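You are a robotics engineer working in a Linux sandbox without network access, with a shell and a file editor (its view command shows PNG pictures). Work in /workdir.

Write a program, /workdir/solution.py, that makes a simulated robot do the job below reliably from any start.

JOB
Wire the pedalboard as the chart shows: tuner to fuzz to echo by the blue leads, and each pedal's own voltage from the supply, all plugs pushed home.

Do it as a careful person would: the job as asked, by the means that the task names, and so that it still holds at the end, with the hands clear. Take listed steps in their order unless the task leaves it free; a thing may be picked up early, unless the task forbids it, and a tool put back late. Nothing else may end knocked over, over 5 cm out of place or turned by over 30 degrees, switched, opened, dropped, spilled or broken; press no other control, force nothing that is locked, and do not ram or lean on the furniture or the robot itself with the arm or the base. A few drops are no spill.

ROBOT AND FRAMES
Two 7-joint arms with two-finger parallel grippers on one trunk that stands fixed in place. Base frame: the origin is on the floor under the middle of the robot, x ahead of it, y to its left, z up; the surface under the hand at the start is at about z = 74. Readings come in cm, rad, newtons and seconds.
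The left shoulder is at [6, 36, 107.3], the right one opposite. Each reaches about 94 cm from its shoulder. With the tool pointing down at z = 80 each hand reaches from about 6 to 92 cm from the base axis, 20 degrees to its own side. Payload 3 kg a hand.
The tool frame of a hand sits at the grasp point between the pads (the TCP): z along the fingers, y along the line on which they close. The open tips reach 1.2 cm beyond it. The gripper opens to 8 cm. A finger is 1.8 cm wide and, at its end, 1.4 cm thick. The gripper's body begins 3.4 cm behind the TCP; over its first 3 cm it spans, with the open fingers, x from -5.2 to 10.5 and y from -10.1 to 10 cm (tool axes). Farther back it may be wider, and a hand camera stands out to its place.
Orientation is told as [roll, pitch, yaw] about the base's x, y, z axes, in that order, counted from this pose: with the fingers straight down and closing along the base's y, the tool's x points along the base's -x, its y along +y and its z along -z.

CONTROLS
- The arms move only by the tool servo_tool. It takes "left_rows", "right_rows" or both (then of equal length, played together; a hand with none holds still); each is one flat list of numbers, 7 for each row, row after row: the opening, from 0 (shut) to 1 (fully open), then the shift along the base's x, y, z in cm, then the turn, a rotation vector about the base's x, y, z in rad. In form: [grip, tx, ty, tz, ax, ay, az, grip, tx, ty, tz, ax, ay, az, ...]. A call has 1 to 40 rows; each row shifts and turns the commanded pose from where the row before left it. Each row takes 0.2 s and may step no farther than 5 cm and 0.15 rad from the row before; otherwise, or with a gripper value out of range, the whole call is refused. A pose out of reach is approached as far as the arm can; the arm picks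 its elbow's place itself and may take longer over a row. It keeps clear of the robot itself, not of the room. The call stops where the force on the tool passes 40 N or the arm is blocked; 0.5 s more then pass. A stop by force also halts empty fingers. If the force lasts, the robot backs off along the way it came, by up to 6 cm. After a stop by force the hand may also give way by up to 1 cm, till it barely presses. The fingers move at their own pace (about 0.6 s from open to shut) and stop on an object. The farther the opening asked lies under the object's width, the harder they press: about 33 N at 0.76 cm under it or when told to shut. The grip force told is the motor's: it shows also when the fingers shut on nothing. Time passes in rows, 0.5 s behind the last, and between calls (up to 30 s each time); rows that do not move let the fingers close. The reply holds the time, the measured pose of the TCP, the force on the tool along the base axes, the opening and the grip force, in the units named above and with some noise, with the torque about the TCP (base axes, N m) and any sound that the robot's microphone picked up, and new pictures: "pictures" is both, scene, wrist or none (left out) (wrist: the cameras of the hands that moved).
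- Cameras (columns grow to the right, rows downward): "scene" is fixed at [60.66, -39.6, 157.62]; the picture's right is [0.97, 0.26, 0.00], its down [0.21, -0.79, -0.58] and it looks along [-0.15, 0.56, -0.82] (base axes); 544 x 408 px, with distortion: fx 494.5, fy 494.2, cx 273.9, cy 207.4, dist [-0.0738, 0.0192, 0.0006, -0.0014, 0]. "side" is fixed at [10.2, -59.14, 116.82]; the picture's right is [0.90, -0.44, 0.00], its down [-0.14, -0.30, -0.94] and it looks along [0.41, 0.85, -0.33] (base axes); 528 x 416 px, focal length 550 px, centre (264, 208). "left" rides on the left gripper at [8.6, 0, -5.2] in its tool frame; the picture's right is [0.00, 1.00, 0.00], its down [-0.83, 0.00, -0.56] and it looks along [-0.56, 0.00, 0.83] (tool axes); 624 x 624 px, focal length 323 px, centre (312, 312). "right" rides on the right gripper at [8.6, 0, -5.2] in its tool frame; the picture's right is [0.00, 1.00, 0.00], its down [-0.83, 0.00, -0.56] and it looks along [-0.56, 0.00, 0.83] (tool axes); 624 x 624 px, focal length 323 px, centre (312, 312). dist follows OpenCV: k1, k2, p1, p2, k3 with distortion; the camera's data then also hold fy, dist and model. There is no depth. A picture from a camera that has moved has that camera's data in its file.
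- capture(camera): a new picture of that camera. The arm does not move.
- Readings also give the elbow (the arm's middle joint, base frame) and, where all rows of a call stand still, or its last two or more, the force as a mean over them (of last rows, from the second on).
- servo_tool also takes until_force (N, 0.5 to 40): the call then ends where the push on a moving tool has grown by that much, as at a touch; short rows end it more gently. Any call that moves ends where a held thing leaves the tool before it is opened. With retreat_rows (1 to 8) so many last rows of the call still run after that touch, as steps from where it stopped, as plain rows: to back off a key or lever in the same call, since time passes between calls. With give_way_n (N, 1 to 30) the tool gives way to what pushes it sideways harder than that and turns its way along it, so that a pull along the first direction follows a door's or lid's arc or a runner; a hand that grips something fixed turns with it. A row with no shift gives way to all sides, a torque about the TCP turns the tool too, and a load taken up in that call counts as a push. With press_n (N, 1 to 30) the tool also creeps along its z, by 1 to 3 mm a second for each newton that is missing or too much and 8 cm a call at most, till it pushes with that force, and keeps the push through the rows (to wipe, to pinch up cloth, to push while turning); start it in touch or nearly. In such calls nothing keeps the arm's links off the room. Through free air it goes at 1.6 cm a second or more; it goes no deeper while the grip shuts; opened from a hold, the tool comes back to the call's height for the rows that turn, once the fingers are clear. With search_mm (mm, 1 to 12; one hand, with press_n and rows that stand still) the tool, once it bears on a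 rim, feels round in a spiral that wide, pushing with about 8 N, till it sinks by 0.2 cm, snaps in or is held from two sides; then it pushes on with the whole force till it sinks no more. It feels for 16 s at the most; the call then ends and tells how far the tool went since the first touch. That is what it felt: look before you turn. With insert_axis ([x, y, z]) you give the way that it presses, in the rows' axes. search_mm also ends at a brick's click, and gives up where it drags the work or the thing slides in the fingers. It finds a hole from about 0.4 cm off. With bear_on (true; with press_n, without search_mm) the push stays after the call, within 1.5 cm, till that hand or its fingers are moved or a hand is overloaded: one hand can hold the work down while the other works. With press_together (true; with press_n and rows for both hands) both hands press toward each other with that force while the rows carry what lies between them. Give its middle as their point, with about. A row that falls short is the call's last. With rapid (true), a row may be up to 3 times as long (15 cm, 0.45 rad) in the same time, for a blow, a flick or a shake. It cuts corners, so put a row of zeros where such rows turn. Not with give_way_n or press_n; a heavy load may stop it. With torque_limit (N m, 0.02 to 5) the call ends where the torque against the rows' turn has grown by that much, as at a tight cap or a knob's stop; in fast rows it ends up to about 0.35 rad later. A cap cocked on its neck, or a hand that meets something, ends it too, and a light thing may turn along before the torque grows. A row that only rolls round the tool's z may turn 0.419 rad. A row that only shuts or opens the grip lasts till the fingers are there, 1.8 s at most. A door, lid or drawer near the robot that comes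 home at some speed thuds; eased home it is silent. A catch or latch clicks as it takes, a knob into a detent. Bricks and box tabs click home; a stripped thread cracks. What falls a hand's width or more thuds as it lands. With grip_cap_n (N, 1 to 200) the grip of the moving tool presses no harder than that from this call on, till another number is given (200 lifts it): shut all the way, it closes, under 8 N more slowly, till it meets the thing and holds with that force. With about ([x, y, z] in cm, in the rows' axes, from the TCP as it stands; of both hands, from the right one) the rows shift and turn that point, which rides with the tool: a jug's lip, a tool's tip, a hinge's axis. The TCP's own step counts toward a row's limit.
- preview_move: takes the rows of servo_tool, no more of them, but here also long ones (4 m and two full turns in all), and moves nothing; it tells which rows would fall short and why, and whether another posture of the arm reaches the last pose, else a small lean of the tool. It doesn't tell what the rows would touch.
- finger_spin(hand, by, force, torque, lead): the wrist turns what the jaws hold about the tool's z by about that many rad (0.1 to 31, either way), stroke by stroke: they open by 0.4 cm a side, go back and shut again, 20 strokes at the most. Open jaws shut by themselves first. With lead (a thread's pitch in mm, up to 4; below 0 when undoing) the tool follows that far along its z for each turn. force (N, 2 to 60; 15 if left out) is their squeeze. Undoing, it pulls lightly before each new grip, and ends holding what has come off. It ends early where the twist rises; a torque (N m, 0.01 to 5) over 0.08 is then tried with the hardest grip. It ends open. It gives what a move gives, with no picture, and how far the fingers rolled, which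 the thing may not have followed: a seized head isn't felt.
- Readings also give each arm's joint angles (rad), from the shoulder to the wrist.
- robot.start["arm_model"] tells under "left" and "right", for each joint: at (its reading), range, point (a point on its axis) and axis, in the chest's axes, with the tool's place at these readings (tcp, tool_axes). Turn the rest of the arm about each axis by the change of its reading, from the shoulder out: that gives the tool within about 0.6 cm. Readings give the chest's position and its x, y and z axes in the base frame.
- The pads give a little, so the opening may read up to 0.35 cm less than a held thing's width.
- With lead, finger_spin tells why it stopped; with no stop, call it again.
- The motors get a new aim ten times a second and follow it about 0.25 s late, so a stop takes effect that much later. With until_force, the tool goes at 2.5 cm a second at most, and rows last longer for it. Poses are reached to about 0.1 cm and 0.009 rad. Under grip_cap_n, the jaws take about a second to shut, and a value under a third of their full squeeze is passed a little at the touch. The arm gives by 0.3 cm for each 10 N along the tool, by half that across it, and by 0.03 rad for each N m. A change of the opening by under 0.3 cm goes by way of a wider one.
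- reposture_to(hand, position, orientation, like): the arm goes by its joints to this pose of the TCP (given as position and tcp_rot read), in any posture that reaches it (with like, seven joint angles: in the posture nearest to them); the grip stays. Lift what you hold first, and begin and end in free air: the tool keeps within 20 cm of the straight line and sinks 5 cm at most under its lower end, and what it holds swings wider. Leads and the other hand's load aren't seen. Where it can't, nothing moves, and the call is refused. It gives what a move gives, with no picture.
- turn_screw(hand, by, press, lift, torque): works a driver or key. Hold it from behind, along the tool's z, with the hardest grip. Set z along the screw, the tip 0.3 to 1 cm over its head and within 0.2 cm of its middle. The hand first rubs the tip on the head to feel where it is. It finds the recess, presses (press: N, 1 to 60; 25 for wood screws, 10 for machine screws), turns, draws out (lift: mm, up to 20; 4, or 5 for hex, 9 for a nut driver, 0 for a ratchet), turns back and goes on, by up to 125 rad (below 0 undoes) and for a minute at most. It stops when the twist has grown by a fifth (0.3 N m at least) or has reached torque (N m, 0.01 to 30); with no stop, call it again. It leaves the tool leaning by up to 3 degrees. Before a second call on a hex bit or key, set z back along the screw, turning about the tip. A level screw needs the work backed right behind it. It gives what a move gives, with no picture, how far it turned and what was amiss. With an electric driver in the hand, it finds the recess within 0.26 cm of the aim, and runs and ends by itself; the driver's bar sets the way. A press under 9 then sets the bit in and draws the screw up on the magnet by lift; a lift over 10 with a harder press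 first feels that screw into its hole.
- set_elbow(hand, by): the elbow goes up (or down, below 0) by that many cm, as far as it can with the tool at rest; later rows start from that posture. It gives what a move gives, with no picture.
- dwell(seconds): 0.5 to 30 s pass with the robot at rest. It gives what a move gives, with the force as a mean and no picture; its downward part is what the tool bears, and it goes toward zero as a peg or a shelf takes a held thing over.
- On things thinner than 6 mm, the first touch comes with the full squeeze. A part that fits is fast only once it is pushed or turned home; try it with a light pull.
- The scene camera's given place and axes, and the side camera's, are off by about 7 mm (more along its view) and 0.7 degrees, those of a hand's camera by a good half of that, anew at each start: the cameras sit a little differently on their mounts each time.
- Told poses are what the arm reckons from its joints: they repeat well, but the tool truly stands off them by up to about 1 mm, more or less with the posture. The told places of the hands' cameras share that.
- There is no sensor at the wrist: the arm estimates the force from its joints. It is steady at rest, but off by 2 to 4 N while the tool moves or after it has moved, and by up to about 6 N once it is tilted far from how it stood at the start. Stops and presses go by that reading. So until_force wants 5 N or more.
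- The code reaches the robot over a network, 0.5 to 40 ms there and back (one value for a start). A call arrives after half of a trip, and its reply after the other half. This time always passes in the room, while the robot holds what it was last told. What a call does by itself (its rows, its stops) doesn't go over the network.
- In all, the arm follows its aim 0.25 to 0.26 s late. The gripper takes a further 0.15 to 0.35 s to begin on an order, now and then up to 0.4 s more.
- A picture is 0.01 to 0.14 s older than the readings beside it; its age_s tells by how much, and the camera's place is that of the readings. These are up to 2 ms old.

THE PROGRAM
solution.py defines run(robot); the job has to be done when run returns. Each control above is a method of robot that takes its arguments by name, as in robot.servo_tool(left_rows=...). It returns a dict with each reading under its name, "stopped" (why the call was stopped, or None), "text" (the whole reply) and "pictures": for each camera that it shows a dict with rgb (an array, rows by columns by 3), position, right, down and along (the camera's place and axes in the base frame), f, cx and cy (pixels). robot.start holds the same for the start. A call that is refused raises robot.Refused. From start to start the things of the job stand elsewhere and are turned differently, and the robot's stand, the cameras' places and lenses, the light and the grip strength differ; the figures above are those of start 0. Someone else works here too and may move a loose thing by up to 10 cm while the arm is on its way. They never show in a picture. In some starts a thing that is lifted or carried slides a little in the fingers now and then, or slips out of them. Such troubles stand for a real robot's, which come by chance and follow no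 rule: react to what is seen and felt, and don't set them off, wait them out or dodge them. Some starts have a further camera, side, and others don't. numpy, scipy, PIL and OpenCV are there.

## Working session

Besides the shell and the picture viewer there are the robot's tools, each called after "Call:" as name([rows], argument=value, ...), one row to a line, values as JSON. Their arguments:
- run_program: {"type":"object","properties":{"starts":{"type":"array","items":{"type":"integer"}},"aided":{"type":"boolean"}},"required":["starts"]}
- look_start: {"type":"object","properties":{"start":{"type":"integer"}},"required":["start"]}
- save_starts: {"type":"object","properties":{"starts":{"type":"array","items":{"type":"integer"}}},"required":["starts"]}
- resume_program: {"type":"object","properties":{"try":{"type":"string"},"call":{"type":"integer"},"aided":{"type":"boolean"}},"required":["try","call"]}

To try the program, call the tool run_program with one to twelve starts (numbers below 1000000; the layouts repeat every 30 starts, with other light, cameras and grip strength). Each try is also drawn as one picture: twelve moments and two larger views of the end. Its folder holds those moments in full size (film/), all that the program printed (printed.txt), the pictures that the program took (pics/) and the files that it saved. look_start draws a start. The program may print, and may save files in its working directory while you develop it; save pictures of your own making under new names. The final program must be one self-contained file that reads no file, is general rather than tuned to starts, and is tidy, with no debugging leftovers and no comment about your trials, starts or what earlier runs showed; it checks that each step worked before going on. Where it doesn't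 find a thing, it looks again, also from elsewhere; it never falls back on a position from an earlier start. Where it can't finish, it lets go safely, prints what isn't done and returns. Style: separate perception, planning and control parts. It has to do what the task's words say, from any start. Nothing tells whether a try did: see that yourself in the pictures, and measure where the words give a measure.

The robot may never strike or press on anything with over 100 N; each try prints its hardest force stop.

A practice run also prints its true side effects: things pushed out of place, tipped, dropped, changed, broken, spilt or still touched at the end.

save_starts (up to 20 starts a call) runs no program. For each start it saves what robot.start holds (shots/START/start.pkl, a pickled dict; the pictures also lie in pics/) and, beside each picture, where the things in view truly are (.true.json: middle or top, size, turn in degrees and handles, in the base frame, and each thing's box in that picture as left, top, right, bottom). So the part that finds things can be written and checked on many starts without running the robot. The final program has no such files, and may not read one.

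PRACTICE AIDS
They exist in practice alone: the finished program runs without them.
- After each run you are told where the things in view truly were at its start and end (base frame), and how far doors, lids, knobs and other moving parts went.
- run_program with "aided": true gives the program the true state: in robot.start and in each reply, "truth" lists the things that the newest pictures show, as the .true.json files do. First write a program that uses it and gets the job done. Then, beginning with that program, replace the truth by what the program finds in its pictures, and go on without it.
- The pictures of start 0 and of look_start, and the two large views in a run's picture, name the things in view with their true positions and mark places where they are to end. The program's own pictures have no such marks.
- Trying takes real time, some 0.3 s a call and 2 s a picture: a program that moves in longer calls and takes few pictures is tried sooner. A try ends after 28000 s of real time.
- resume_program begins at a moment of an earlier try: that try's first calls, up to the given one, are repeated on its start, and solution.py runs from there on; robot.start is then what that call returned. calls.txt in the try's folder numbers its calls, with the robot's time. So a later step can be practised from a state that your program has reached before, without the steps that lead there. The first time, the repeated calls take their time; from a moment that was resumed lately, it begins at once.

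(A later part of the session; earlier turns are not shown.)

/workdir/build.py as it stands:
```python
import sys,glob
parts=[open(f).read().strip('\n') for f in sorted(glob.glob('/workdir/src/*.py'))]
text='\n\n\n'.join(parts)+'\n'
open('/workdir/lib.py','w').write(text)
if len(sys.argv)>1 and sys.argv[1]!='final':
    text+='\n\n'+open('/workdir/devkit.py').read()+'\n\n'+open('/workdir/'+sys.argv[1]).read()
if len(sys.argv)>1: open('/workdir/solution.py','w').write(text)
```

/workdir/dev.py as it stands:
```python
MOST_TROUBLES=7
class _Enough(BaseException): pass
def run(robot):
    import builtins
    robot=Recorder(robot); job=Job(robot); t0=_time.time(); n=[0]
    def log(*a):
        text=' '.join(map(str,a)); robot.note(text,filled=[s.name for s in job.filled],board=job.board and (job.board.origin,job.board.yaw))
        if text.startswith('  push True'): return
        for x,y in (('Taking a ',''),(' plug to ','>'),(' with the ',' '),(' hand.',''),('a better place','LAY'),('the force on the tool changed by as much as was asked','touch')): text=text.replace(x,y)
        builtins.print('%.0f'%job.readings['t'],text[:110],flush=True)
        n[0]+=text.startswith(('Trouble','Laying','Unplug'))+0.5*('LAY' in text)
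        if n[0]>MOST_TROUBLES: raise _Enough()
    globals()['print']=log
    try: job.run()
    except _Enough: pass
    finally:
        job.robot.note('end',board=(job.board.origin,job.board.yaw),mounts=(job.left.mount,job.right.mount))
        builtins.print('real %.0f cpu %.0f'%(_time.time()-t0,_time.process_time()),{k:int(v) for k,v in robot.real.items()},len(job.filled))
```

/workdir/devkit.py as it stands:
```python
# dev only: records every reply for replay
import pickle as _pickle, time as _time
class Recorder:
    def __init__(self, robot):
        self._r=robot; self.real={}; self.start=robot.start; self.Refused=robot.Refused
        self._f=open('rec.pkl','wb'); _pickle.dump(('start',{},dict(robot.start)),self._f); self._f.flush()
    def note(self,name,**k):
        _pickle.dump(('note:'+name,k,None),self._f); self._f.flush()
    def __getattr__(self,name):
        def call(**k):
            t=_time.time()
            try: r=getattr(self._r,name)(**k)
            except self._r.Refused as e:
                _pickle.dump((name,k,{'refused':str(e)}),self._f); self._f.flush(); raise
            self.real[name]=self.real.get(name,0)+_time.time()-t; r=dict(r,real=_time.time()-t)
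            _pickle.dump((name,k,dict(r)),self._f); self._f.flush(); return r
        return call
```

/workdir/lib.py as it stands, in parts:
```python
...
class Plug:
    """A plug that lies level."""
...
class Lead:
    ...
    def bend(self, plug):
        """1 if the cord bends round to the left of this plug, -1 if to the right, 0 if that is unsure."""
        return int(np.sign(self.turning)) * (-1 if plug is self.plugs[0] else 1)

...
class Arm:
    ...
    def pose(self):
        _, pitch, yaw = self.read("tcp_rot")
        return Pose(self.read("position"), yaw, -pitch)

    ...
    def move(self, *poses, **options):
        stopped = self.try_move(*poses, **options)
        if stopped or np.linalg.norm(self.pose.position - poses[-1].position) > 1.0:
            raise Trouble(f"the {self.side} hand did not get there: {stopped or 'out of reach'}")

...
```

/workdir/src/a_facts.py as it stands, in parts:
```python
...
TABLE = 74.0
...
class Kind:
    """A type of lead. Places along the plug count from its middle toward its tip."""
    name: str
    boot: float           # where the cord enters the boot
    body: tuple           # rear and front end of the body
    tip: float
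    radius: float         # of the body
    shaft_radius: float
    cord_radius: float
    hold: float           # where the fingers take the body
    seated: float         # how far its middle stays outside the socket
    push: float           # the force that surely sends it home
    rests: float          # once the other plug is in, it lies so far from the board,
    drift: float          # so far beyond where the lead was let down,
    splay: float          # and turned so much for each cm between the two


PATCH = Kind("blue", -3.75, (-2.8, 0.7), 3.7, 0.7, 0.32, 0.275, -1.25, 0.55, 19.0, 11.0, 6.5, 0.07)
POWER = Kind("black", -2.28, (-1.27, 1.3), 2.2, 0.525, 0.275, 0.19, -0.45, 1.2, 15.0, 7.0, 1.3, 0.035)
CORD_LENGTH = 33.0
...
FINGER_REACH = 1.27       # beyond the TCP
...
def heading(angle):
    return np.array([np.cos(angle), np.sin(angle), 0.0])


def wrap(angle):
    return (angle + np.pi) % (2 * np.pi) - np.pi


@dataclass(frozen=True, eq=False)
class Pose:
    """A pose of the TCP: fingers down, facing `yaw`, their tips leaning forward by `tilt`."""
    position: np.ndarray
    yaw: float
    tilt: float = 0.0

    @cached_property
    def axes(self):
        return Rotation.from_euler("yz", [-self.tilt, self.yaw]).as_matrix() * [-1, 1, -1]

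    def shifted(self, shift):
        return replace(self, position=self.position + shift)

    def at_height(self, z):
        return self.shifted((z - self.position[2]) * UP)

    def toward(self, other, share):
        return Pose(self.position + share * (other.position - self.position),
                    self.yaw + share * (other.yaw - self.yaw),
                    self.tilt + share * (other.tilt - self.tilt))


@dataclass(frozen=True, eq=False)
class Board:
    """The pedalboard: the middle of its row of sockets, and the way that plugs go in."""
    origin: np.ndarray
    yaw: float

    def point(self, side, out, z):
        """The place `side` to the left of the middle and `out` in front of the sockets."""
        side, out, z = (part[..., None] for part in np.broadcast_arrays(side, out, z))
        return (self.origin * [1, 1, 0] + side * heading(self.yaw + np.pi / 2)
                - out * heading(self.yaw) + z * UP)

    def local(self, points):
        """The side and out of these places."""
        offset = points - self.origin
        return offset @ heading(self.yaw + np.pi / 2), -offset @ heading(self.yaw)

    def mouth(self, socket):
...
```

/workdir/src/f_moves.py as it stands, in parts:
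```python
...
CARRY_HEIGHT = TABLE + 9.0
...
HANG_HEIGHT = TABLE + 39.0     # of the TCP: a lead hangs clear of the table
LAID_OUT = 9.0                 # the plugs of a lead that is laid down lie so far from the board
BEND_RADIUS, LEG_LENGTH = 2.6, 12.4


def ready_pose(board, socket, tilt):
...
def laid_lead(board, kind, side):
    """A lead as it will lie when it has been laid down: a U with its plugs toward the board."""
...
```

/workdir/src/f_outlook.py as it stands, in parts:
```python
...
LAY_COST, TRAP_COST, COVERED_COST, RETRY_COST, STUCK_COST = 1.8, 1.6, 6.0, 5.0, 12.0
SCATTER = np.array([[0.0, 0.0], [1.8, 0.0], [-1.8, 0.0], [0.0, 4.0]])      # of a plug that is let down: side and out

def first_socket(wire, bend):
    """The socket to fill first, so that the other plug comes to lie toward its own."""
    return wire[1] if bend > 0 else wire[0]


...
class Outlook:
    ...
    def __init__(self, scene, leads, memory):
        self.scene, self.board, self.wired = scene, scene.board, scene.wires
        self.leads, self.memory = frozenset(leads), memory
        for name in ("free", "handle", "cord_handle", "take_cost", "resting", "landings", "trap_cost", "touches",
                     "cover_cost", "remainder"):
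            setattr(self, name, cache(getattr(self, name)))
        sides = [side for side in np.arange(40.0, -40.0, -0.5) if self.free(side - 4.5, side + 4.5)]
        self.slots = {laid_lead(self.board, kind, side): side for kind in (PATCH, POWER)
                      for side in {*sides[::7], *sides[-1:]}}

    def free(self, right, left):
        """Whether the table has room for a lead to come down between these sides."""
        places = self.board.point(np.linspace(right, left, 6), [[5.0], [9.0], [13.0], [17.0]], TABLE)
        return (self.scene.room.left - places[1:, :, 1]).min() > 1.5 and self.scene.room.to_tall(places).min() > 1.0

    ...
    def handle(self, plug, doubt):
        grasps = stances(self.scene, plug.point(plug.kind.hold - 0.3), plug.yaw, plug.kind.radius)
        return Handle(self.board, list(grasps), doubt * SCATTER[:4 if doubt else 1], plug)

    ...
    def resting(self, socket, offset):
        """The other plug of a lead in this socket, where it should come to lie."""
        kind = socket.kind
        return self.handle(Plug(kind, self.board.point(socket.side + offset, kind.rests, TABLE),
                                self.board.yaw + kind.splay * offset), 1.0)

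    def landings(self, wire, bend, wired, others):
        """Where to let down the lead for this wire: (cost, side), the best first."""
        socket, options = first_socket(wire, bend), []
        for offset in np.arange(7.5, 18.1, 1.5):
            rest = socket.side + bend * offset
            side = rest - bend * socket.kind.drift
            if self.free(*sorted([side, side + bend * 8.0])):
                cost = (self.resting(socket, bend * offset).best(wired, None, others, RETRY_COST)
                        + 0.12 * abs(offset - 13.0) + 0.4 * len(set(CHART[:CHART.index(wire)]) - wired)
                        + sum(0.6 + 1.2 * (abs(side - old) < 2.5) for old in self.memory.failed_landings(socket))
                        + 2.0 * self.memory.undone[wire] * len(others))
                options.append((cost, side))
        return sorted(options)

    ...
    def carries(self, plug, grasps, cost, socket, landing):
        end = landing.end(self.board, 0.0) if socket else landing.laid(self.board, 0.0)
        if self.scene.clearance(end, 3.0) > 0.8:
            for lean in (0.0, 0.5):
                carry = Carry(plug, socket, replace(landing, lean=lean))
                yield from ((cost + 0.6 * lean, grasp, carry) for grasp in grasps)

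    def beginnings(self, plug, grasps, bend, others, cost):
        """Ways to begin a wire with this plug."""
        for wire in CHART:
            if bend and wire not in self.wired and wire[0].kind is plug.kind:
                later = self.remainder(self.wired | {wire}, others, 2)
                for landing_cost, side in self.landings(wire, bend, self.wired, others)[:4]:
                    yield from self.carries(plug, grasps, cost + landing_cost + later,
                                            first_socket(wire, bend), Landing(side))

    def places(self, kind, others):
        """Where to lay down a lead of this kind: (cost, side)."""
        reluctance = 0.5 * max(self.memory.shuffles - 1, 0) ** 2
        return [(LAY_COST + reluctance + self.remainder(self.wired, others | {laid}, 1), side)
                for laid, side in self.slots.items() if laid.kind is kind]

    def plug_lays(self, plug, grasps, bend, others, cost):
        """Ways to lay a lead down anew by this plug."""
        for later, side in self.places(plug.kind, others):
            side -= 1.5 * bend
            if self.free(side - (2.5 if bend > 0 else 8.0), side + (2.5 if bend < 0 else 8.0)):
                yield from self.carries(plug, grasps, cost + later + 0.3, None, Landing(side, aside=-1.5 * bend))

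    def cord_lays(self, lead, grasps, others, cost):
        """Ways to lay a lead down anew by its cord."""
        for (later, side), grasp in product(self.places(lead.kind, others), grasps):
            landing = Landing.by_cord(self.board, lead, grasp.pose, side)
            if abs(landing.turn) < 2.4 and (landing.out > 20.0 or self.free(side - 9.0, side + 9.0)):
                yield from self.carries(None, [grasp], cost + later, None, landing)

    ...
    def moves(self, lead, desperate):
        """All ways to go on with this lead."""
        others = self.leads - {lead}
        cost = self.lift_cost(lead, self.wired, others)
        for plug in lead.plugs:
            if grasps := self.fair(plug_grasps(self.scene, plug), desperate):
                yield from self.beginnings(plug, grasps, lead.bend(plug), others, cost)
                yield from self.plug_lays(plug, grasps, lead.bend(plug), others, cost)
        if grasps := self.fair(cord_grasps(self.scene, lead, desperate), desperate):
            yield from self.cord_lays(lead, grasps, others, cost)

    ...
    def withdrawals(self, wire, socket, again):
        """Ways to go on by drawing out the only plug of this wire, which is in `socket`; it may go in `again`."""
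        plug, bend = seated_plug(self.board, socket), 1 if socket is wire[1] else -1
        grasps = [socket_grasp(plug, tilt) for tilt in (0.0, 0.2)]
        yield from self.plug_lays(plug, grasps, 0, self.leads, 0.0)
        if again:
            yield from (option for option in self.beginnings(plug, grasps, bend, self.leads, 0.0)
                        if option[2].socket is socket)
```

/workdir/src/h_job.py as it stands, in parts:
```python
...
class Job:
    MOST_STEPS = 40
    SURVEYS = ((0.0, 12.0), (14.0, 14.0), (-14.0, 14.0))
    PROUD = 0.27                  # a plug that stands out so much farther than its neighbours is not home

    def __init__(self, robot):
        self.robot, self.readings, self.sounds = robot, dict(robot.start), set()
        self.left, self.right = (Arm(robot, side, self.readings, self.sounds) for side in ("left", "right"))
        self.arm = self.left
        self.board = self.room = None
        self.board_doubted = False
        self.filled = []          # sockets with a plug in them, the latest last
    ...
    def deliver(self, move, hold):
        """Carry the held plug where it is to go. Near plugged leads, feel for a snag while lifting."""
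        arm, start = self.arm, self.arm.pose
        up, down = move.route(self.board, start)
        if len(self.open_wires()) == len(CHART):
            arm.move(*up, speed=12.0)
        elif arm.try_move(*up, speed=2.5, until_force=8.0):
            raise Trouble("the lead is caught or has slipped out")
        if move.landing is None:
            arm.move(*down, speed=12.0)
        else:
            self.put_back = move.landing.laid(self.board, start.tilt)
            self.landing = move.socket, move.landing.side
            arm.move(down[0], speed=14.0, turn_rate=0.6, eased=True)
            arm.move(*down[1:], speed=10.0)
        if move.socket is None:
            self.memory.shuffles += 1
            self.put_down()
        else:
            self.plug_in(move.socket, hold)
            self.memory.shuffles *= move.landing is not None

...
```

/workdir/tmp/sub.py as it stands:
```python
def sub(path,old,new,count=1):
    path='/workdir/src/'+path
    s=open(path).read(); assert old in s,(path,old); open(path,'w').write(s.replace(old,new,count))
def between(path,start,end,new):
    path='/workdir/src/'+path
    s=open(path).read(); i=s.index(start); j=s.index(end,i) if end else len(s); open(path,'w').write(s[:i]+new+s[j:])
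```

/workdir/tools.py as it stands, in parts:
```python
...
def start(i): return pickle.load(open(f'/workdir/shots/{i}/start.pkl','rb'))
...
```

View /workdir/tmp/a.png

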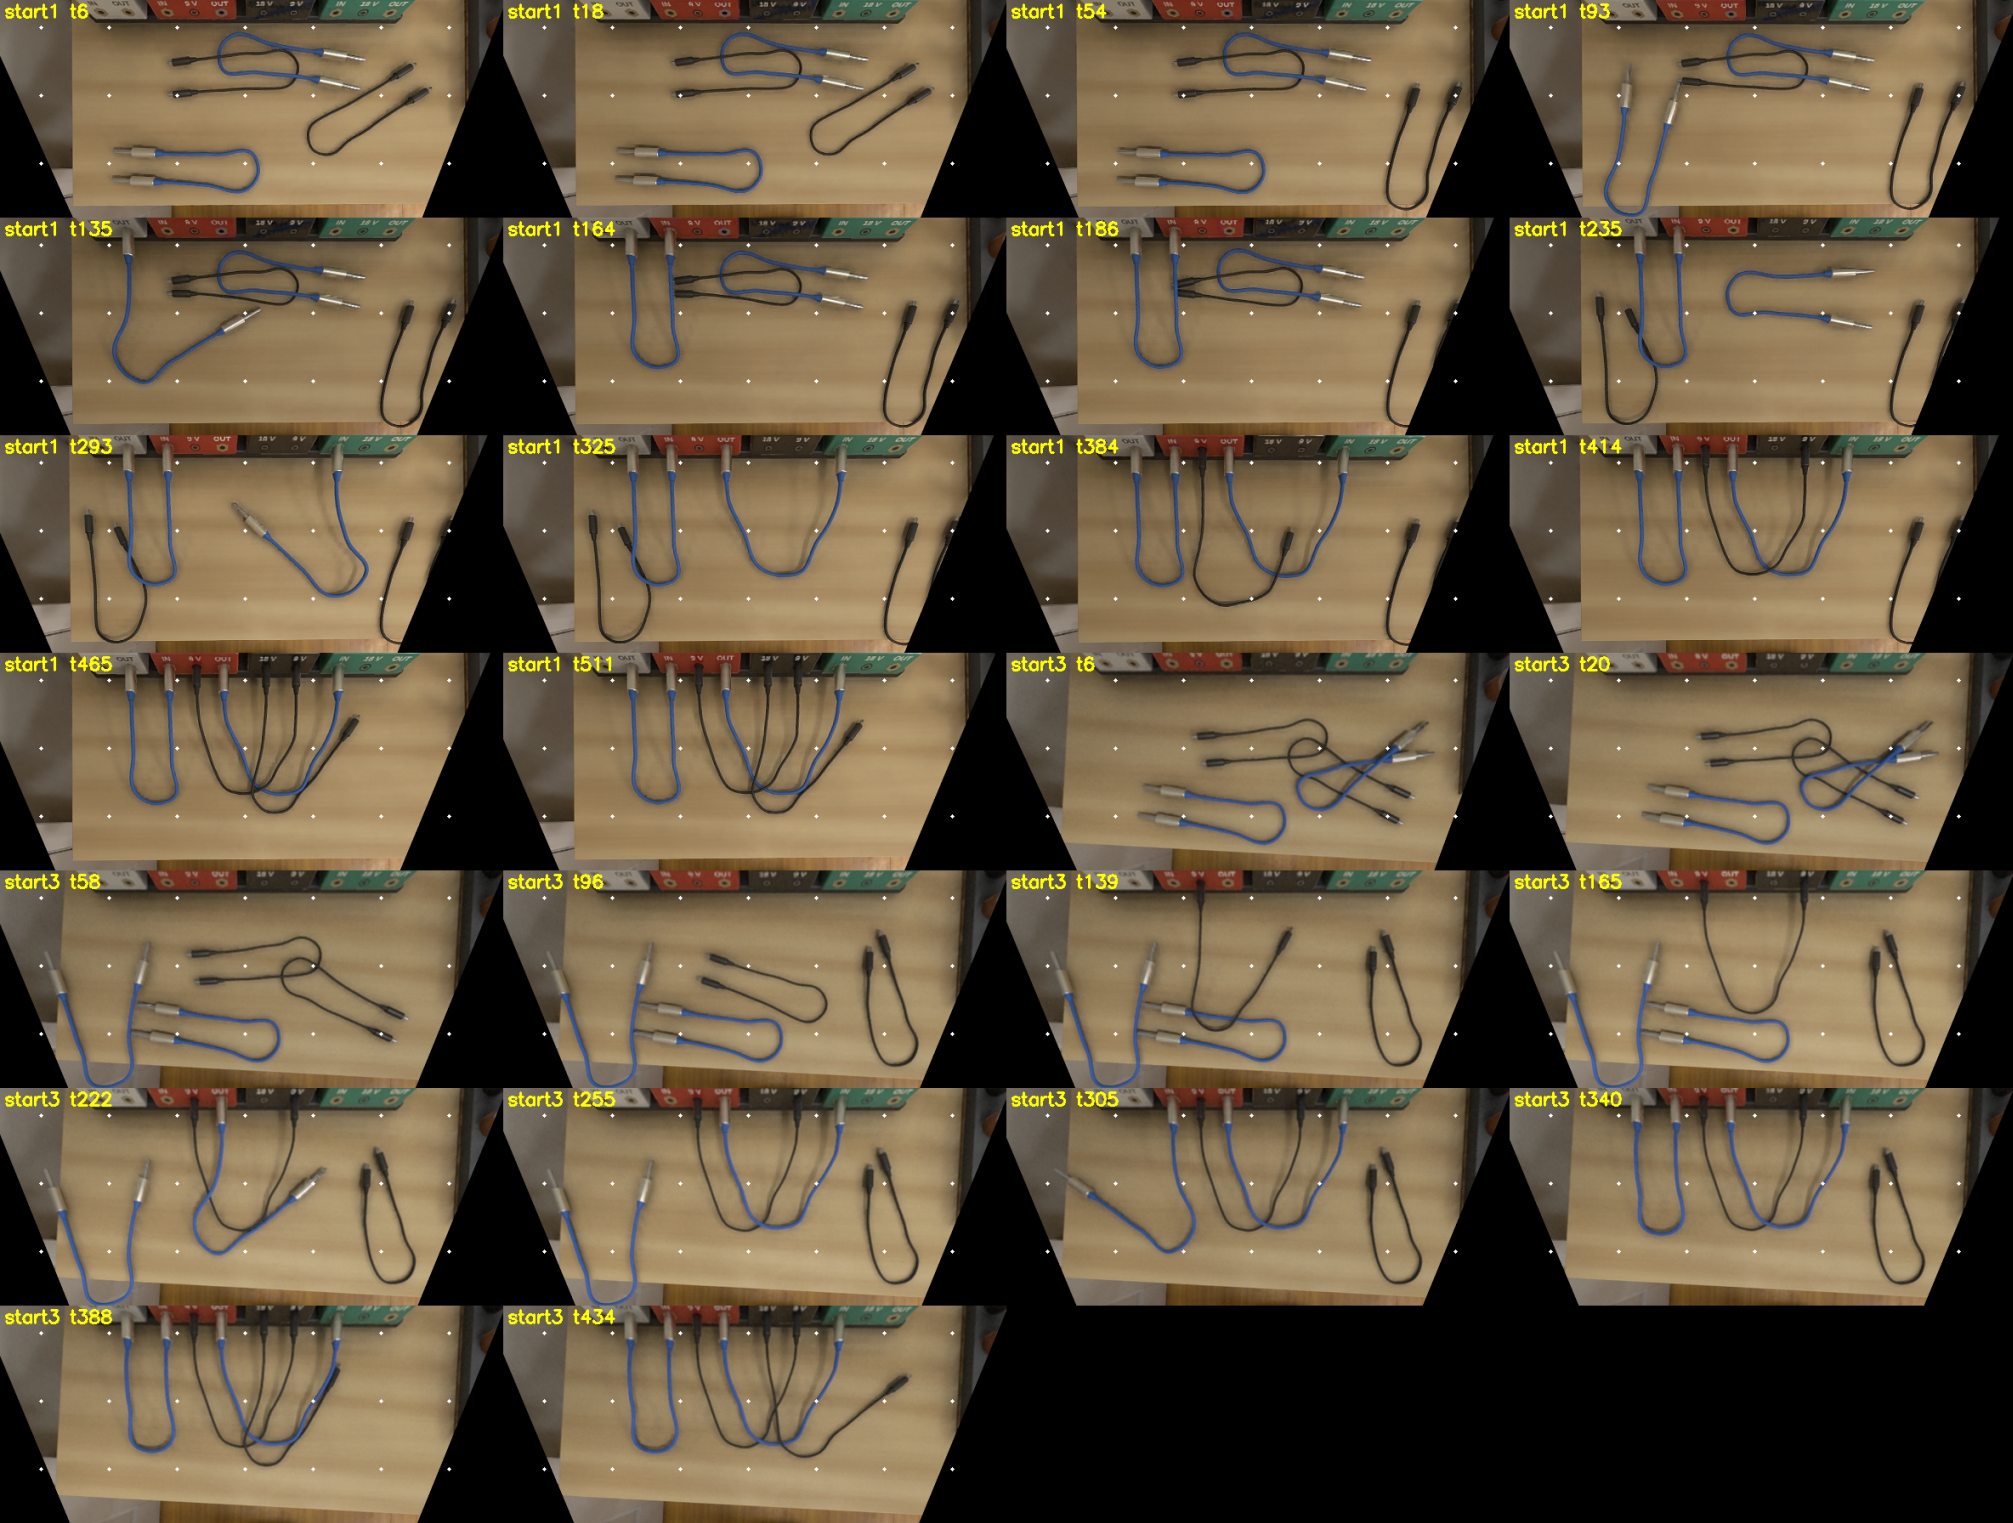

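```bash
cd /workdir; PYTHONPATH=tmp:$PYTHONPATH python - <<'E'
from sub import *
sub('a_facts.py','''    rests: float          # once the other plug is in, it lies so far from the board,
    drift: float          # so far beyond where the lead was let down,
    splay: float          # and turned so much for each cm between the two
''','''    lands: float          # the hand lets it down so far from the board, as its cord pushes the lower plug ahead;
    drift: float          # that plug comes to lie so far to the side of where it hung
    spread: float         # half the width that the lead may take up when it is laid down
''')
sub('a_facts.py','19.0, 11.0, 6.5, 0.07)','19.0, 11.0, 4.8, 6.3)')
sub('a_facts.py','15.0, 7.0, 1.3, 0.035)','15.0, 19.5, 1.6, 4.2)')
between('f_moves.py','@dataclass(frozen=True, eq=False)\nclass Landing:','@dataclass(frozen=True, eq=False)\nclass Carry:','''@dataclass(frozen=True, eq=False)
class Landing:
    """Lift a lead till it hangs, turn it to face the board and let it down. A leaning hand reaches farther."""
    side: float                     # where the lead hangs
    out: float = LAID_OUT + 1.0     # where the hand may let go of it
    low_out: float = LAID_OUT + 1.0  # where the hand is when it has come down
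    aside: float = 0.0              # how far the hand goes to the left as it comes down
    turn: float = 0.0               # of the hand, from facing the board
    lean: float = 0.0

    @classmethod
    def by_plug(cls, kind, side, bend):
        """The cord keeps its bend, so the lower plug comes to lie on that side; the hand makes room for it."""
        return cls(side, low_out=kind.lands, aside=-bend * (2 * BEND_RADIUS + 1.2 - kind.drift))

    @classmethod
    def by_cord(cls, board, lead, pose, side):
        """The landing that lays a lead down at `side`, when the hand holds its cord at `pose`."""
        apex, offset = lead.apex, pose.position - lead.apex.position
        out = max(LAID_OUT - lead.kind.boot + LEG_LENGTH + BEND_RADIUS - offset @ heading(apex.yaw), cls.out)
        return cls(side + np.clip(offset @ heading(apex.yaw + np.pi / 2), -BEND_RADIUS, BEND_RADIUS),
                   out, out - 2.0 * (out > 18.0), turn=wrap(pose.yaw - apex.yaw))

    def route(self, board, start):
        """The poses on the way up, and those on the way down."""
        behind, touch_out, length = (np.interp(self.out, [10.0, 25.0], ends)
                                     for ends in ([8.0, -5.0], [13.5, 9.0], [33.0, 21.0]))
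        height = min(TABLE + length + 12.0, HANG_HEIGHT) + 3.0 * self.lean

        def hanging(side, out, yaw):
            place = board.point(side, out, height) + (behind - 5.0 * self.lean) * heading(yaw - self.turn)
            return Pose(place, yaw, max(start.tilt, self.lean))

        raised, end = start.at_height(CARRY_HEIGHT), self.end(board, start.tilt)
        lifted = hanging(np.clip(board.local(start.position)[0], -8.0, 8.0), 14.5, start.yaw)
        over = hanging(self.side, touch_out, end.yaw)
        return ((raised, raised.toward(lifted, 0.75).at_height(TABLE + 22.0), lifted),
                (over, over.at_height(TABLE + length), end))

    def end(self, board, tilt):
        return Pose(board.point(self.side + self.aside, self.low_out, TABLE + 7.0), board.yaw + self.turn, tilt)

    def laid(self, board, tilt):
        """Where to let go of the lead."""
        return Pose(board.point(self.side + self.aside, self.out, TABLE + FINGER_REACH + 0.3 + tilt),
                    board.yaw + self.turn, tilt)


''')
sub('f_moves.py','BEND_RADIUS, LEG_LENGTH = 2.6, 12.4\n','''BEND_RADIUS, LEG_LENGTH = 2.6, 12.4
RESTS_OUT, SPLAY = 11.3, 0.058  # the loose plug of a begun wire lies so far out, turned so much for each cm of width
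''')
sub('f_outlook.py','''        sides = [side for side in np.arange(40.0, -40.0, -0.5) if self.free(side - 4.5, side + 4.5)]
        self.slots = {laid_lead(self.board, kind, side): side for kind in (PATCH, POWER)
                      for side in {*sides[::7], *sides[-1:]}}
''','''        self.slots = {}
        for kind in (PATCH, POWER):
            sides = [side for side in np.arange(40.0, -40.0, -0.5) if self.free(side - kind.spread, side + kind.spread)]
            self.slots.update({laid_lead(self.board, kind, side): side for side in {*sides[::7], *sides[-1:]}})
''')
sub('f_outlook.py','''        kind = socket.kind
        return self.handle(Plug(kind, self.board.point(socket.side + offset, kind.rests, TABLE),
                                self.board.yaw + kind.splay * offset), 1.0)
''','''        place = self.board.point(socket.side + offset, RESTS_OUT, TABLE)
        return self.handle(Plug(socket.kind, place, self.board.yaw + SPLAY * offset), 1.0)
''')
sub('f_outlook.py','[[0.0, 0.0], [1.8, 0.0], [-1.8, 0.0], [0.0, 4.0]]','[[0.0, 0.0], [1.6, -1.0], [-1.6, -1.0], [0.0, 3.0]]')
sub('f_outlook.py','if self.free(*sorted([side, side + bend * 8.0])):','if self.free(*sorted([side, rest + bend * 2.5])):')
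sub('f_outlook.py','first_socket(wire, bend), Landing(side))','first_socket(wire, bend), Landing.by_plug(plug.kind, side, bend))')
between('f_outlook.py','    def plug_lays(','    def cord_lays(','''    def plug_lays(self, plug, grasps, bend, others, cost):
        """Ways to lay a lead down anew by this plug."""
        for later, side in self.places(plug.kind, others):
            landing = Landing.by_plug(plug.kind, side + bend * (BEND_RADIUS + 0.6 - plug.kind.drift), bend)
            yield from self.carries(plug, grasps, cost + later + 0.3, None, landing)

''')
sub('f_outlook.py','self.plug_lays(plug, grasps, lead.bend(plug), others, cost)','self.plug_lays(plug, grasps, lead.bend(plug) or 1, others, cost)')
sub('f_outlook.py','self.plug_lays(plug, grasps, 0, self.leads, 0.0)','self.plug_lays(plug, grasps, bend, self.leads, 0.0)')
sub('h_job.py','''            arm.move(*down[1:], speed=10.0)
''','''            self.robot.dwell(seconds=self.SETTLING)
            arm.move(*down[1:], speed=10.0)
''')
sub('h_job.py','''    PROUD = 0.27 ''','''    SETTLING = 4.0                # seconds till a hanging lead has caught up with the hand
    PROUD = 0.27 ''')
E
cat tmp/sub.py; python build.py; cat t13.py; (python t13.py 0 6 8 11 14 2>&1 | cut -c1-170)
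```

```text
def sub(path,old,new,count=1):
    path='/workdir/src/'+path
    s=open(path).read(); assert old in s,(path,old); open(path,'w').write(s.replace(old,new,count))
def between(path,start,end,new):
    path='/workdir/src/'+path
    s=open(path).read(); i=s.index(start); j=s.index(end,i) if end else len(s); open(path,'w').write(s[:i]+new+s[j:])
from firsts import *
from rp import say,sayg,state,survey_scene
import time
from multiprocessing import Pool
def tell(b,g,p):
    at='%.0f,%.0f '%b.local(g.pose.position)+'c%.1f'%g.cost
    return '%s %s>%s land %.0f%s'%(p.plug.kind.name if p.plug else 'CORD%.1f'%g.width,at,p.socket.name if p.socket else 'LAY',p.landing.side,' lean' if p.landing.lean else '')
def seq(o,b,wired,leads,lays,shown=None):
    txt=[]
    while leads:
        opts=[]
        for lead in leads:
            others=leads-{lead}; wires=[w for w in CHART if w not in wired and w[0].kind is lead.kind]; lift=o.lift_cost(lead,wired,others)
            takes={p:o.take_cost(lead,p,wired,others) for p in lead.plugs+((None,) if lead in o.leads else ())}
            for plug,spot in takes.items():
                at='(%.0f,%.0f)'%b.local(plug.middle) if plug else '(U%.0f,%.0f)'%b.local(lead.apex.position)
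                for w in wires:
                    rest=o.remainder(wired|{w},others,lays)
                    if plug and lead.bend(plug):
                        for la,side in o.landings(w,lead.bend(plug),wired,others)[:1]:
                            opts.append((lift+spot+la+rest,'%s%+d%s[%.1f %.1f %.1f]'%('BCDA'[CHART.index(w)],lead.bend(plug),at,spot,lift,la),wired|{w},others,lays))
                    if lead in o.leads: opts.append((lift+spot+LAY_COST+RETRY_COST+rest,'%s??%s[%.1f %.1f]'%('BCDA'[CHART.index(w)],at,spot,lift),wired|{w},others,lays))
                if wires and lays and lead in o.leads:
                    for laid,side in o.slots.items():
                        if laid.kind is lead.kind and not any(o.touches(laid,x) for x in others) and not any(o.trap_cost(laid,w) for w in wired):
                            opts.append((lift+spot+LAY_COST+o.remainder(wired,others|{laid},lays-1),'lay%s>%.0f[%.1f %.1f]'%(at,side,spot,lift),wired,others|{laid},lays-1))
        if not opts: break
        _,t,wired,leads,lays=min(opts,key=lambda x:x[0]); txt.append(t)
    return ' '.join(txt)
def plan(job,sc,leads):
    b=job.board; t=time.time()
    try: lead,c=job.decide(sc,leads)
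    except Trouble as e: return 'TROUBLE %s'%e
    t2=time.time(); o=Outlook(sc,leads,job.memory); sides=sorted(set(o.slots.values()))
    out='%s L%.0f R%.0f %s %.0fs | '%(''.join(l.kind.name[2]+str(len(l.plugs))+'?'*int(l.turning==0) for l in leads),sides[-1],sides[0],c and '%s %.1f %s'%(c.arm.side[0],c.cost,tell(b,c.grasp,c.move)),t2-t)
    if not c: return out+'UNWIRE '+wire_over(lead,sc,job.filled)[0].name
    others=o.leads-{lead}
    if c.move.socket: return out+seq(o,b,sc.wires|{w for w in CHART if c.move.socket in w},others,2)
    side=c.move.landing.side-c.move.landing.aside
    return out+seq(o,b,sc.wires,others|{min((l for l in o.slots if l.kind is lead.kind),key=lambda l:abs(o.slots[l]-side))},1)
def one(a):
    if ':' in a:
        run,t=a.split(':'); job,e=state(run,float(t)); sc=survey_scene(job,e); return a+' '+plan(job,sc,job.loose_leads(sc))
    job=first(int(a)); return a+' '+plan(job,*job.best_sight())
if __name__=='__main__':
    with Pool(2) as p:
        for line in p.imap(one,sys.argv[1:] or [str(n) for n in sorted(FIRSTS)]): print(line,flush=True)
0 a2a2u2u2 L20 R-25 l 5.3 CORD0.6 -8,12 c0.5>LAY land 16 4s | C-1(8,12)[0.0 0.0 1.1] B-1(18,9)[0.0 1.0 1.1] A+1(13,17)[0.0 3.2 0.5] D-1(-14,12)[0.0 0.3 0.2]
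6 a2a2u2u2 L26 R-21 l 3.8 blue -14,12 c0.0>echo in land -3 5s | lay(20,16)>16[0.0 0.0] C+1(-11,20)[0.0 1.0 0.2] D-1(26,5)[0.2 0.0 0.2] A+1(14,9)[0.0 0.0 0.1]
8 a2a2u2u2 L16 R-30 l 6.0 CORD0.6 1,8 c0.5>LAY land -28 6s | lay(-20,14)>-18[0.0 0.0] C-1(4,14)[0.0 0.0 0.5] B-1(15,20)[0.0 0.0 0.3] D-1(-16,9)[0.1 0.0 0.2] A+1(-30,9)[0.
11 a2a2u2u2 L22 R-24 l 7.6 CORD0.6 -3,6 c0.7>LAY land -19 4s | lay(20,15)>20[0.0 0.0] C-1(10,8)[1.0 0.0 0.5] B-1(-15,9)[0.0 1.0 0.4] D-1(-24,13)[0.0 0.0 0.2] A+1(18,9)[0.
14 a2a2u2u2 L21 R-26 l 19.4 black -25,13 c0.3>LAY land 23 4s | lay(U-4,8)>-24[0.1 0.0] B+1(-14,9)[12.0 0.1 0.1] C+1(18,9)[0.0 0.0 0.2] A+1(6,18)[0.4 0.9 0.5] D-1(-22,9)[0
```

```bash
cd /workdir; python build.py dev.py
```

```text
(no output)
```

Call:
run_program(starts=[6,8,11,14,16,21], aided=true)

```text
start 6: the program ran to its end; ended at 787 s after 350 calls; force stops 0; side effects: none; picture: runs/027_start6/film.png
truly, at the start (base frame, cm): blue patch lead middle [39.4, 25.6, 74.5]; patch plug middle [39.6, 37.2, 74.7], turned -11.0 degrees; patch plug middle [43.7, 36.2, 74.7], turned -11.0 degrees; blue patch lead middle [49.4, 12.4, 74.3]; patch plug middle [51.4, 1.0, 74.7], turned 180.0 degrees; patch plug middle [47.2, 1.0, 74.7], turned 180.0 degrees; black power lead middle [59.3, 32.8, 74.3]; power plug middle [54.5, 41.9, 74.5], turned 19.0 degrees; power plug middle [58.4, 43.3, 74.5], turned 19.0 degrees; black power lead middle [38.4, 16.0, 74.3]; power plug middle [43.6, 7.0, 74.5], turned -162.0 degrees; power plug middle [39.6, 5.6, 74.5], turned -161.0 degrees; door lever middle [23.9, 60.1, 102.1], turned to -0.0 degrees (shut 0.0, open 40.0); small valve middle [53.4, -13.4, 78.2], turned -30.0 degrees; fuse middle [47.5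, -13.4, 76.0], turned -90.0 degrees; rectifier valve middle [59.2, -13.4, 79.4], turned -65.0 degrees
truly, at the end (base frame, cm): blue patch lead middle [48.0, 28.8, 76.1]; patch plug middle [59.3, 31.3, 77.8], turned -91.0 degrees; patch plug middle [59.2, 26.1, 77.8], turned -91.0 degrees; blue patch lead middle [48.2, 11.6, 76.2]; patch plug middle [59.0, 18.9, 77.8], turned -91.0 degrees; patch plug middle [58.7, 3.7, 77.8], turned -91.0 degrees; black power lead middle [48.7, 16.6, 75.9]; power plug middle [58.4, 22.5, 77.8], turned -91.0 degrees; power plug middle [58.2, 9.4, 77.8], turned -91.0 degrees; black power lead middle [48.4, 7.3, 76.0]; power plug middle [58.2, 13.3, 77.8], turned -91.0 degrees; power plug middle [58.0, 0.2, 77.8], turned -91.0 degrees; door lever middle [23.9, 60.1, 102.1], turned to -0.0 degrees (shut 0.0, open 40.0); small valve middle [53.4, -18.6, 78.2], turned -70.0 degrees; pilot bulb middle [47.5, -18.6, 76.5], turned -90.0 degrees; amplifier chassis middle [57.0, -40.0, 79.9], turned -90.0 degrees
truly, parts that move: door lever turns from 0 (shut) to 40 (open) degrees: -0 at the start, -0 to -0 on the way, -0 at the end
20 blue>echo in left
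70 blue>fuzz out left
99 blue>LAY left
155 Unplugging fuzz out to make way for another lead.
176 Laying the lead in echo in again left
206 blue>echo in left
248 blue>fuzz out left
276 Unplugging fuzz out to make way for another lead.
299 Laying the lead in echo in again left
333 black cord to LAY left
379 black>fuzz 9 V left
426 black>supply 9 V left
452 blue>fuzz in left
508 blue>tuner out left
540 blue>LAY left
597 black>supply 18 V left
654 black>echo 18 V left
687 blue>fuzz out left
741 blue>echo in left
780   seats [ 0.01 -0.02  0.03 -0.08  0.05  0.14  0.    0.13]
787 The pedalboard is wired.
real 1963 cpu 81 {'reposture_to': 16, 'servo_tool': 1654, 'capture': 94, 'dwell': 115} 8

start 8: the program ran to its end; ended at 476 s after 224 calls; force stops 0; side effects: none; picture: runs/027_start8/film.png
truly, at the start (base frame, cm): blue patch lead middle [40.6, 29.8, 74.3]; patch plug middle [43.9, 40.9, 74.7], turned -28.0 degrees; patch plug middle [47.7, 38.9, 74.7], turned -28.0 degrees; blue patch lead middle [55.2, 18.4, 74.5]; patch plug middle [56.3, 6.9, 74.7], turned 178.0 degrees; patch plug middle [52.1, 7.4, 74.7], turned 175.0 degrees; black power lead middle [56.3, 20.5, 74.4]; power plug middle [49.0, 28.8, 74.6], turned 33.0 degrees; power plug middle [56.2, 31.2, 74.5], turned 14.0 degrees; black power lead middle [44.5, 15.4, 74.3]; power plug middle [46.2, 5.1, 74.5], turned 178.0 degrees; power plug middle [42.0, 5.2, 74.5], turned 178.0 degrees; door lever middle [28.9, 60.1, 102.1], turned to -0.0 degrees (shut 0.0, open 40.0); rectifier valve middle [64.2, -13.4, 79.4], turned -65.0 degrees; power valve middle [70.0, -13.4, 78.7], turned -50.0 degrees; small valve middle [58.4, -13.4, 78.2], turned -30.0 degrees
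truly, at the end (base frame, cm): blue patch lead middle [52.4, 37.3, 76.0]; patch plug middle [63.8, 38.8, 77.8], turned -97.0 degrees; patch plug middle [63.2, 33.6, 77.8], turned -97.0 degrees; blue patch lead middle [50.9, 20.5, 76.0]; patch plug middle [62.3, 26.4, 77.8], turned -96.0 degrees; patch plug middle [60.5, 11.4, 77.8], turned -97.0 degrees; black power lead middle [50.7, 15.6, 76.0]; power plug middle [61.0, 21.0, 77.8], turned -96.0 degrees; power plug middle [59.5, 7.9, 77.8], turned -97.0 degrees; black power lead middle [51.7, 24.4, 76.1]; power plug middle [62.1, 30.1, 77.8], turned -96.0 degrees; power plug middle [60.6, 17.0, 77.8], turned -97.0 degrees; door lever middle [28.9, 60.1, 102.1], turned to -0.0 degrees (shut 0.0, open 40.0); pilot bulb middle [52.5, -18.6, 76.5], turned -90.0 degrees; small valve middle [58.4, -18.6, 78.2], turned -70.0 degrees; amplifier chassis middle [62.0, -40.0, 79.9], turned -90.0 degrees
truly, parts that move: door lever turns from 0 (shut) to 40 (open) degrees: -0 at the start, -0 to -0 on the way, -0 at the end
21 blue cord to LAY left
34 Trouble: something is in the way of the fingers
37 black>LAY left
83 blue cord to LAY left
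128 blue>fuzz out left
171 blue>echo in left
200 black>supply 18 V left
257 black>echo 18 V left
290 black>supply 9 V left
346 black>fuzz 9 V left
376 blue>fuzz in left
431 blue>tuner out left
469   seats [-0.12 -0.08 -0.22 -0.08 -0.   -0.01 -0.07 -0.01]
476 The pedalboard is wired.
real 1172 cpu 43 {'reposture_to': 25, 'servo_tool': 967, 'capture': 75, 'dwell': 57} 8

start 11: the program ran to its end; ended at 450 s after 209 calls; force stops 0; side effects: none; picture: runs/027_start11/film.png
truly, at the start (base frame, cm): blue patch lead middle [51.4, 22.2, 74.6]; patch plug middle [47.7, 33.1, 74.7], turned 9.0 degrees; patch plug middle [51.8, 33.8, 74.7], turned 8.0 degrees; blue patch lead middle [61.2, 4.5, 74.3]; patch plug middle [62.5, -7.0, 74.7], turned 176.0 degrees; patch plug middle [58.3, -6.7, 74.7], turned 176.0 degrees; black power lead middle [55.3, 14.8, 74.3]; power plug middle [58.5, 24.3, 74.6], turned -33.0 degrees; power plug middle [60.9, 23.7, 74.5], turned -22.0 degrees; black power lead middle [47.9, -0.4, 74.3]; power plug middle [51.7, -10.2, 74.5], turned -170.0 degrees; power plug middle [47.6, -10.9, 74.5], turned -170.0 degrees; door lever middle [33.9, 55.1, 102.1], turned to -0.0 degrees (shut 0.0, open 40.0); rectifier valve middle [69.2, -18.4, 79.4], turned -65.0 degrees; small valve middle [63.4, -18.4, 78.2], turned -30.0 degrees; small valve middle [63.4, -23.6, 78.2], turned -70.0 degrees
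truly, at the end (base frame, cm): blue patch lead middle [55.1, 26.9, 76.0]; patch plug middle [66.4, 29.0, 77.8], turned -93.0 degrees; patch plug middle [66.1, 23.8, 77.8], turned -93.0 degrees; blue patch lead middle [54.8, 9.8, 76.1]; patch plug middle [65.8, 16.6, 77.8], turned -92.0 degrees; patch plug middle [65.0, 1.5, 77.8], turned -93.0 degrees; black power lead middle [55.3, 14.0, 75.9]; power plug middle [64.7, 7.1, 77.8], turned -93.0 degrees; black power lead middle [54.9, 5.2, 76.0]; power plug middle [64.8, 11.1, 77.8], turned -93.0 degrees; power plug middle [64.2, -2.1, 77.8], turned -93.0 degrees; door lever middle [33.9, 55.1, 102.1], turned to -0.0 degrees (shut 0.0, open 40.0); pilot bulb middle [57.5, -23.6, 76.5], turned -90.0 degrees; small valve middle [63.4, -23.6, 78.2], turned -70.0 degrees; fuse middle [57.5, -18.4, 76.0], turned -90.0 degrees; small valve middle [63.4, -18.4, 78.2], turned -30.0 degrees
truly, parts that move: door lever turns from 0 (shut) to 40 (open) degrees: -0 at the start, -0 to -0 on the way, -0 at the end
20 blue cord to LAY left
59 blue>LAY left
101 black>supply 9 V left
144 black>fuzz 9 V left
172 blue>fuzz in left
228 blue>tuner out left
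260 blue>fuzz out left
314 blue>echo in left
347 black>supply 18 V left
402 black>echo 18 V left
440   seats [ 0.06  0.02 -0.03  0.02  0.09  0.1  -0.   -0.08]
450 The pedalboard is wired.
real 1072 cpu 35 {'reposture_to': 26, 'servo_tool': 886, 'capture': 61, 'dwell': 61} 8

start 14: the program ran to its end; ended at 835 s after 329 calls; force stops 1, the hardest at 40 N; side effects: none; picture: runs/027_start14/film.png
truly, at the start (base frame, cm): blue patch lead middle [51.8, 15.6, 74.3]; patch plug middle [49.0, 26.8, 74.7], turned 3.0 degrees; patch plug middle [53.2, 27.1, 74.7], turned 3.0 degrees; blue patch lead middle [69.0, 15.7, 74.3]; patch plug middle [65.7, 4.7, 74.7], turned 153.0 degrees; patch plug middle [62.0, 6.6, 74.7], turned 153.0 degrees; black power lead middle [63.6, 24.4, 74.3]; power plug middle [61.0, 34.5, 74.5], turned 3.0 degrees; power plug middle [65.2, 34.7, 74.5], turned 3.0 degrees; black power lead middle [63.5, 4.6, 74.5]; power plug middle [62.5, -5.6, 74.5], turned 165.0 degrees; power plug middle [58.4, -4.5, 74.5], turned 165.0 degrees; door lever middle [33.9, 60.1, 102.1], turned to -0.0 degrees (shut 0.0, open 40.0); small valve middle [63.4, -13.4, 78.2], turned -30.0 degrees; fuse middle [57.5, -13.4, 76.0], turned -90.0 degrees; rectifier valve middle [69.2, -13.4, 79.4], turned -65.0 degrees
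truly, at the end (base frame, cm): blue patch lead middle [60.0, 34.0, 76.1]; patch plug middle [71.1, 36.7, 77.8], turned -90.0 degrees; patch plug middle [71.2, 31.5, 77.8], turned -90.0 degrees; blue patch lead middle [69.4, 15.6, 74.3]; patch plug middle [65.7, 4.7, 74.7], turned 152.0 degrees; patch plug middle [63.9, 6.0, 74.7], turned 162.0 degrees; black power lead middle [60.9, 21.6, 75.9]; power plug middle [70.5, 27.9, 77.8], turned -90.0 degrees; power plug middle [70.6, 14.7, 77.8], turned -90.0 degrees; black power lead middle [51.2, 42.2, 74.4]; power plug middle [61.5, 46.5, 74.8], turned -90.0 degrees; power plug middle [60.1, 41.4, 74.6], turned -51.0 degrees; pedalboard middle [77.9, 21.1, 77.9], turned -90.0 degrees; door lever middle [33.9, 60.1, 102.1], turned to -0.0 degrees (shut 0.0, open 40.0); pilot bulb middle [57.5, -18.6, 76.5], turned -90.0 degrees; small valve middle [63.4, -18.6, 78.2], turned -70.0 degrees
truly, parts that move: door lever turns from 0 (shut) to 40 (open) degrees: -0 at the start, -0 to -0 on the way, -0 at the end
25 black>LAY left
65 black cord to LAY left
105 black cord to LAY left
143 black cord to LAY left
179 black>fuzz 9 V left
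222 black>supply 9 V left
247 blue cord to LAY left
299 blue>LAY left
349 blue cord to LAY left
399 blue>LAY left
452 blue>fuzz in left
508 blue>tuner out left
547 black>LAY left
606 black cord to LAY left
662 black>LAY left
723 black cord to LAY left
781 black cord to LAY left
835 Unplugging supply 9 V to make way for another lead.
real 2027 cpu 63 {'reposture_to': 19, 'servo_tool': 1697, 'capture': 76, 'dwell': 171} 4

start 16: the program ran to its end; ended at 792 s after 336 calls; force stops 0; side effects: none; picture: runs/027_start16/film.png
truly, at the start (base frame, cm): blue patch lead middle [60.5, 10.0, 74.9]; patch plug middle [58.8, 21.4, 74.7], turned -4.0 degrees; patch plug middle [62.8, 21.2, 74.7], turned -3.0 degrees; blue patch lead middle [70.1, 2.9, 74.3]; patch plug middle [72.7, -8.4, 74.7], turned -177.0 degrees; patch plug middle [68.5, -8.6, 74.7], turned -177.0 degrees; black power lead middle [70.4, 28.4, 74.3]; power plug middle [68.9, 38.8, 74.5], turned -3.0 degrees; power plug middle [73.1, 38.6, 74.5], turned -3.0 degrees; black power lead middle [64.5, 14.5, 74.3]; power plug middle [62.4, 4.2, 74.5], turned 157.0 degrees; power plug middle [58.6, 5.8, 74.5], turned 157.0 degrees; door lever middle [43.9, 55.1, 102.1], turned to -0.0 degrees (shut 0.0, open 40.0); fuse middle [67.5, -18.4, 76.0], turned -90.0 degrees; pilot bulb middle [67.5, -23.6, 76.5], turned -90.0 degrees; small valve middle [73.4, -18.4, 78.2], turned -30.0 degrees
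truly, at the end (base frame, cm): blue patch lead middle [67.1, 22.3, 76.1]; patch plug middle [78.4, 24.4, 77.8], turned -93.0 degrees; patch plug middle [78.0, 19.2, 77.8], turned -93.0 degrees; blue patch lead middle [66.5, 5.3, 76.1]; patch plug middle [77.6, 12.0, 77.8], turned -93.0 degrees; patch plug middle [76.7, -3.1, 77.8], turned -94.0 degrees; black power lead middle [66.5, 0.6, 76.2]; power plug middle [76.6, 6.5, 77.8], turned -93.0 degrees; power plug middle [75.8, -6.7, 77.8], turned -93.0 degrees; black power lead middle [67.3, 9.0, 76.0]; power plug middle [76.4, 2.5, 77.8], turned 87.0 degrees; power plug middle [77.2, 15.7, 77.8], turned 86.0 degrees; rectifier valve middle [79.2, -18.4, 79.4], turned -65.0 degrees; small valve middle [73.4, -18.4, 78.2], turned -30.0 degrees; power valve middle [85.0, -18.4, 78.7], turned -50.0 degrees; fuse middle [67.5, -18.4, 76.0], turned -90.0 degrees
truly, parts that move: door lever turns from 0 (shut) to 40 (open) degrees: -0 at the start, -0 to -0 on the way, -0 at the end; door turns from 0 (shut) to 100 (open) degrees: 0 at the start, 0 to 0 on the way, 0 at the end
22 blue cord to LAY left
66 blue>tuner out left
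99   hold [-1.21 -0.04  0.48 -0.    0.59]
115 blue>fuzz in left
132   hold [-1.84 -0.    0.26  0.07  0.48]
152 black>LAY left
208 black>LAY left
258 black>fuzz 9 V left
311 black>supply 9 V left
330   hold [-0.64 -0.    1.05  0.21  0.3 ]
343 blue>fuzz out left
382   hold [-1.04  0.    0.39  0.    0.51]
397 blue>echo in right
446 black>supply 18 V left
504 Laying the lead in supply 18 V again left
554 Laying the lead in supply 18 V again left
603 black>supply 18 V left
659 Laying the lead in supply 18 V again left
711 black>supply 18 V left
768 black>echo 18 V left
792 Trouble: the left arm has no posture for this move
792 Trouble: the left arm has no posture for this move
792 Trouble: the left arm has no posture for this move
real 2144 cpu 44 {'reposture_to': 14, 'servo_tool': 1878, 'capture': 86, 'dwell': 122} 8

start 21: the program ran to its end; ended at 533 s after 250 calls; force stops 0; side effects: none; picture: runs/027_start21/film.png
truly, at the start (base frame, cm): blue patch lead middle [39.8, 25.4, 74.3]; patch plug middle [39.3, 36.9, 74.7], turned -8.0 degrees; patch plug middle [43.5, 36.3, 74.7], turned -8.0 degrees; blue patch lead middle [48.9, 4.0, 74.3]; patch plug middle [51.4, -7.3, 74.7], turned -178.0 degrees; patch plug middle [47.2, -7.4, 74.7], turned -178.0 degrees; black power lead middle [39.8, 23.0, 74.7]; power plug middle [46.2, 29.6, 74.6], turned 148.0 degrees; power plug middle [48.6, 28.9, 74.6], turned 118.0 degrees; black power lead middle [39.8, 2.3, 74.3]; power plug middle [43.6, -6.3, 74.5], turned -176.0 degrees; power plug middle [39.5, -9.1, 74.5], turned -174.0 degrees; small valve middle [53.4, -18.4, 78.2], turned -30.0 degrees; fuse middle [47.5, -18.4, 76.0], turned -90.0 degrees; door lever middle [23.9, 55.1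, 102.1], turned to -0.0 degrees (shut 0.0, open 40.0); rectifier valve middle [59.2, -18.4, 79.4], turned -65.0 degrees
truly, at the end (base frame, cm): blue patch lead middle [45.4, 31.4, 76.0]; patch plug middle [56.7, 33.4, 77.8], turned -94.0 degrees; blue patch lead middle [44.7, 14.0, 76.0]; patch plug middle [55.8, 21.0, 77.8], turned -94.0 degrees; patch plug middle [54.8, 5.9, 77.8], turned -94.0 degrees; black power lead middle [45.3, 18.5, 76.1]; power plug middle [54.6, 11.5, 77.8], turned -94.0 degrees; black power lead middle [44.7, 9.9, 76.1]; power plug middle [54.8, 15.5, 77.8], turned -94.0 degrees; power plug middle [53.9, 2.3, 77.8], turned -94.0 degrees; door lever middle [23.9, 55.1, 102.1], turned to -0.0 degrees (shut 0.0, open 40.0); small valve middle [53.4, -23.6, 78.2], turned -70.0 degrees; pilot bulb middle [47.5, -23.6, 76.5], turned -90.0 degrees; small valve middle [53.4, -18.4, 78.2], turned -30.0 degrees; rectifier valve middle [59.2, -18.4, 79.4], turned -65.0 degrees; fuse middle [47.5, -18.4, 76.0], turned -90.0 degrees
truly, parts that move: door lever turns from 0 (shut) to 40 (open) degrees: -0 at the start, -0 to -0 on the way, -0 at the end
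23 blue>echo in left
72 blue>fuzz out left
100 black>supply 18 V left
161 black>echo 18 V left
191 black cord to LAY left
200 Trouble: something is in the way of the fingers
208 black cord to LAY right
221 Trouble: the right hand did not get there: out of reach
227 black cord to LAY left
236 Trouble: something is in the way of the fingers
245 black>LAY left
294 blue>LAY left
348 black>supply 9 V left
400 black>fuzz 9 V left
430 blue>fuzz in left
485 blue>tuner out left
525   seats [-0.11 -0.08  0.01 -0.08  0.04  0.09  0.02  0.11]
533 The pedalboard is wired.
real 1303 cpu 35 {'reposture_to': 25, 'servo_tool': 1111, 'capture': 78, 'dwell': 52} 8
```

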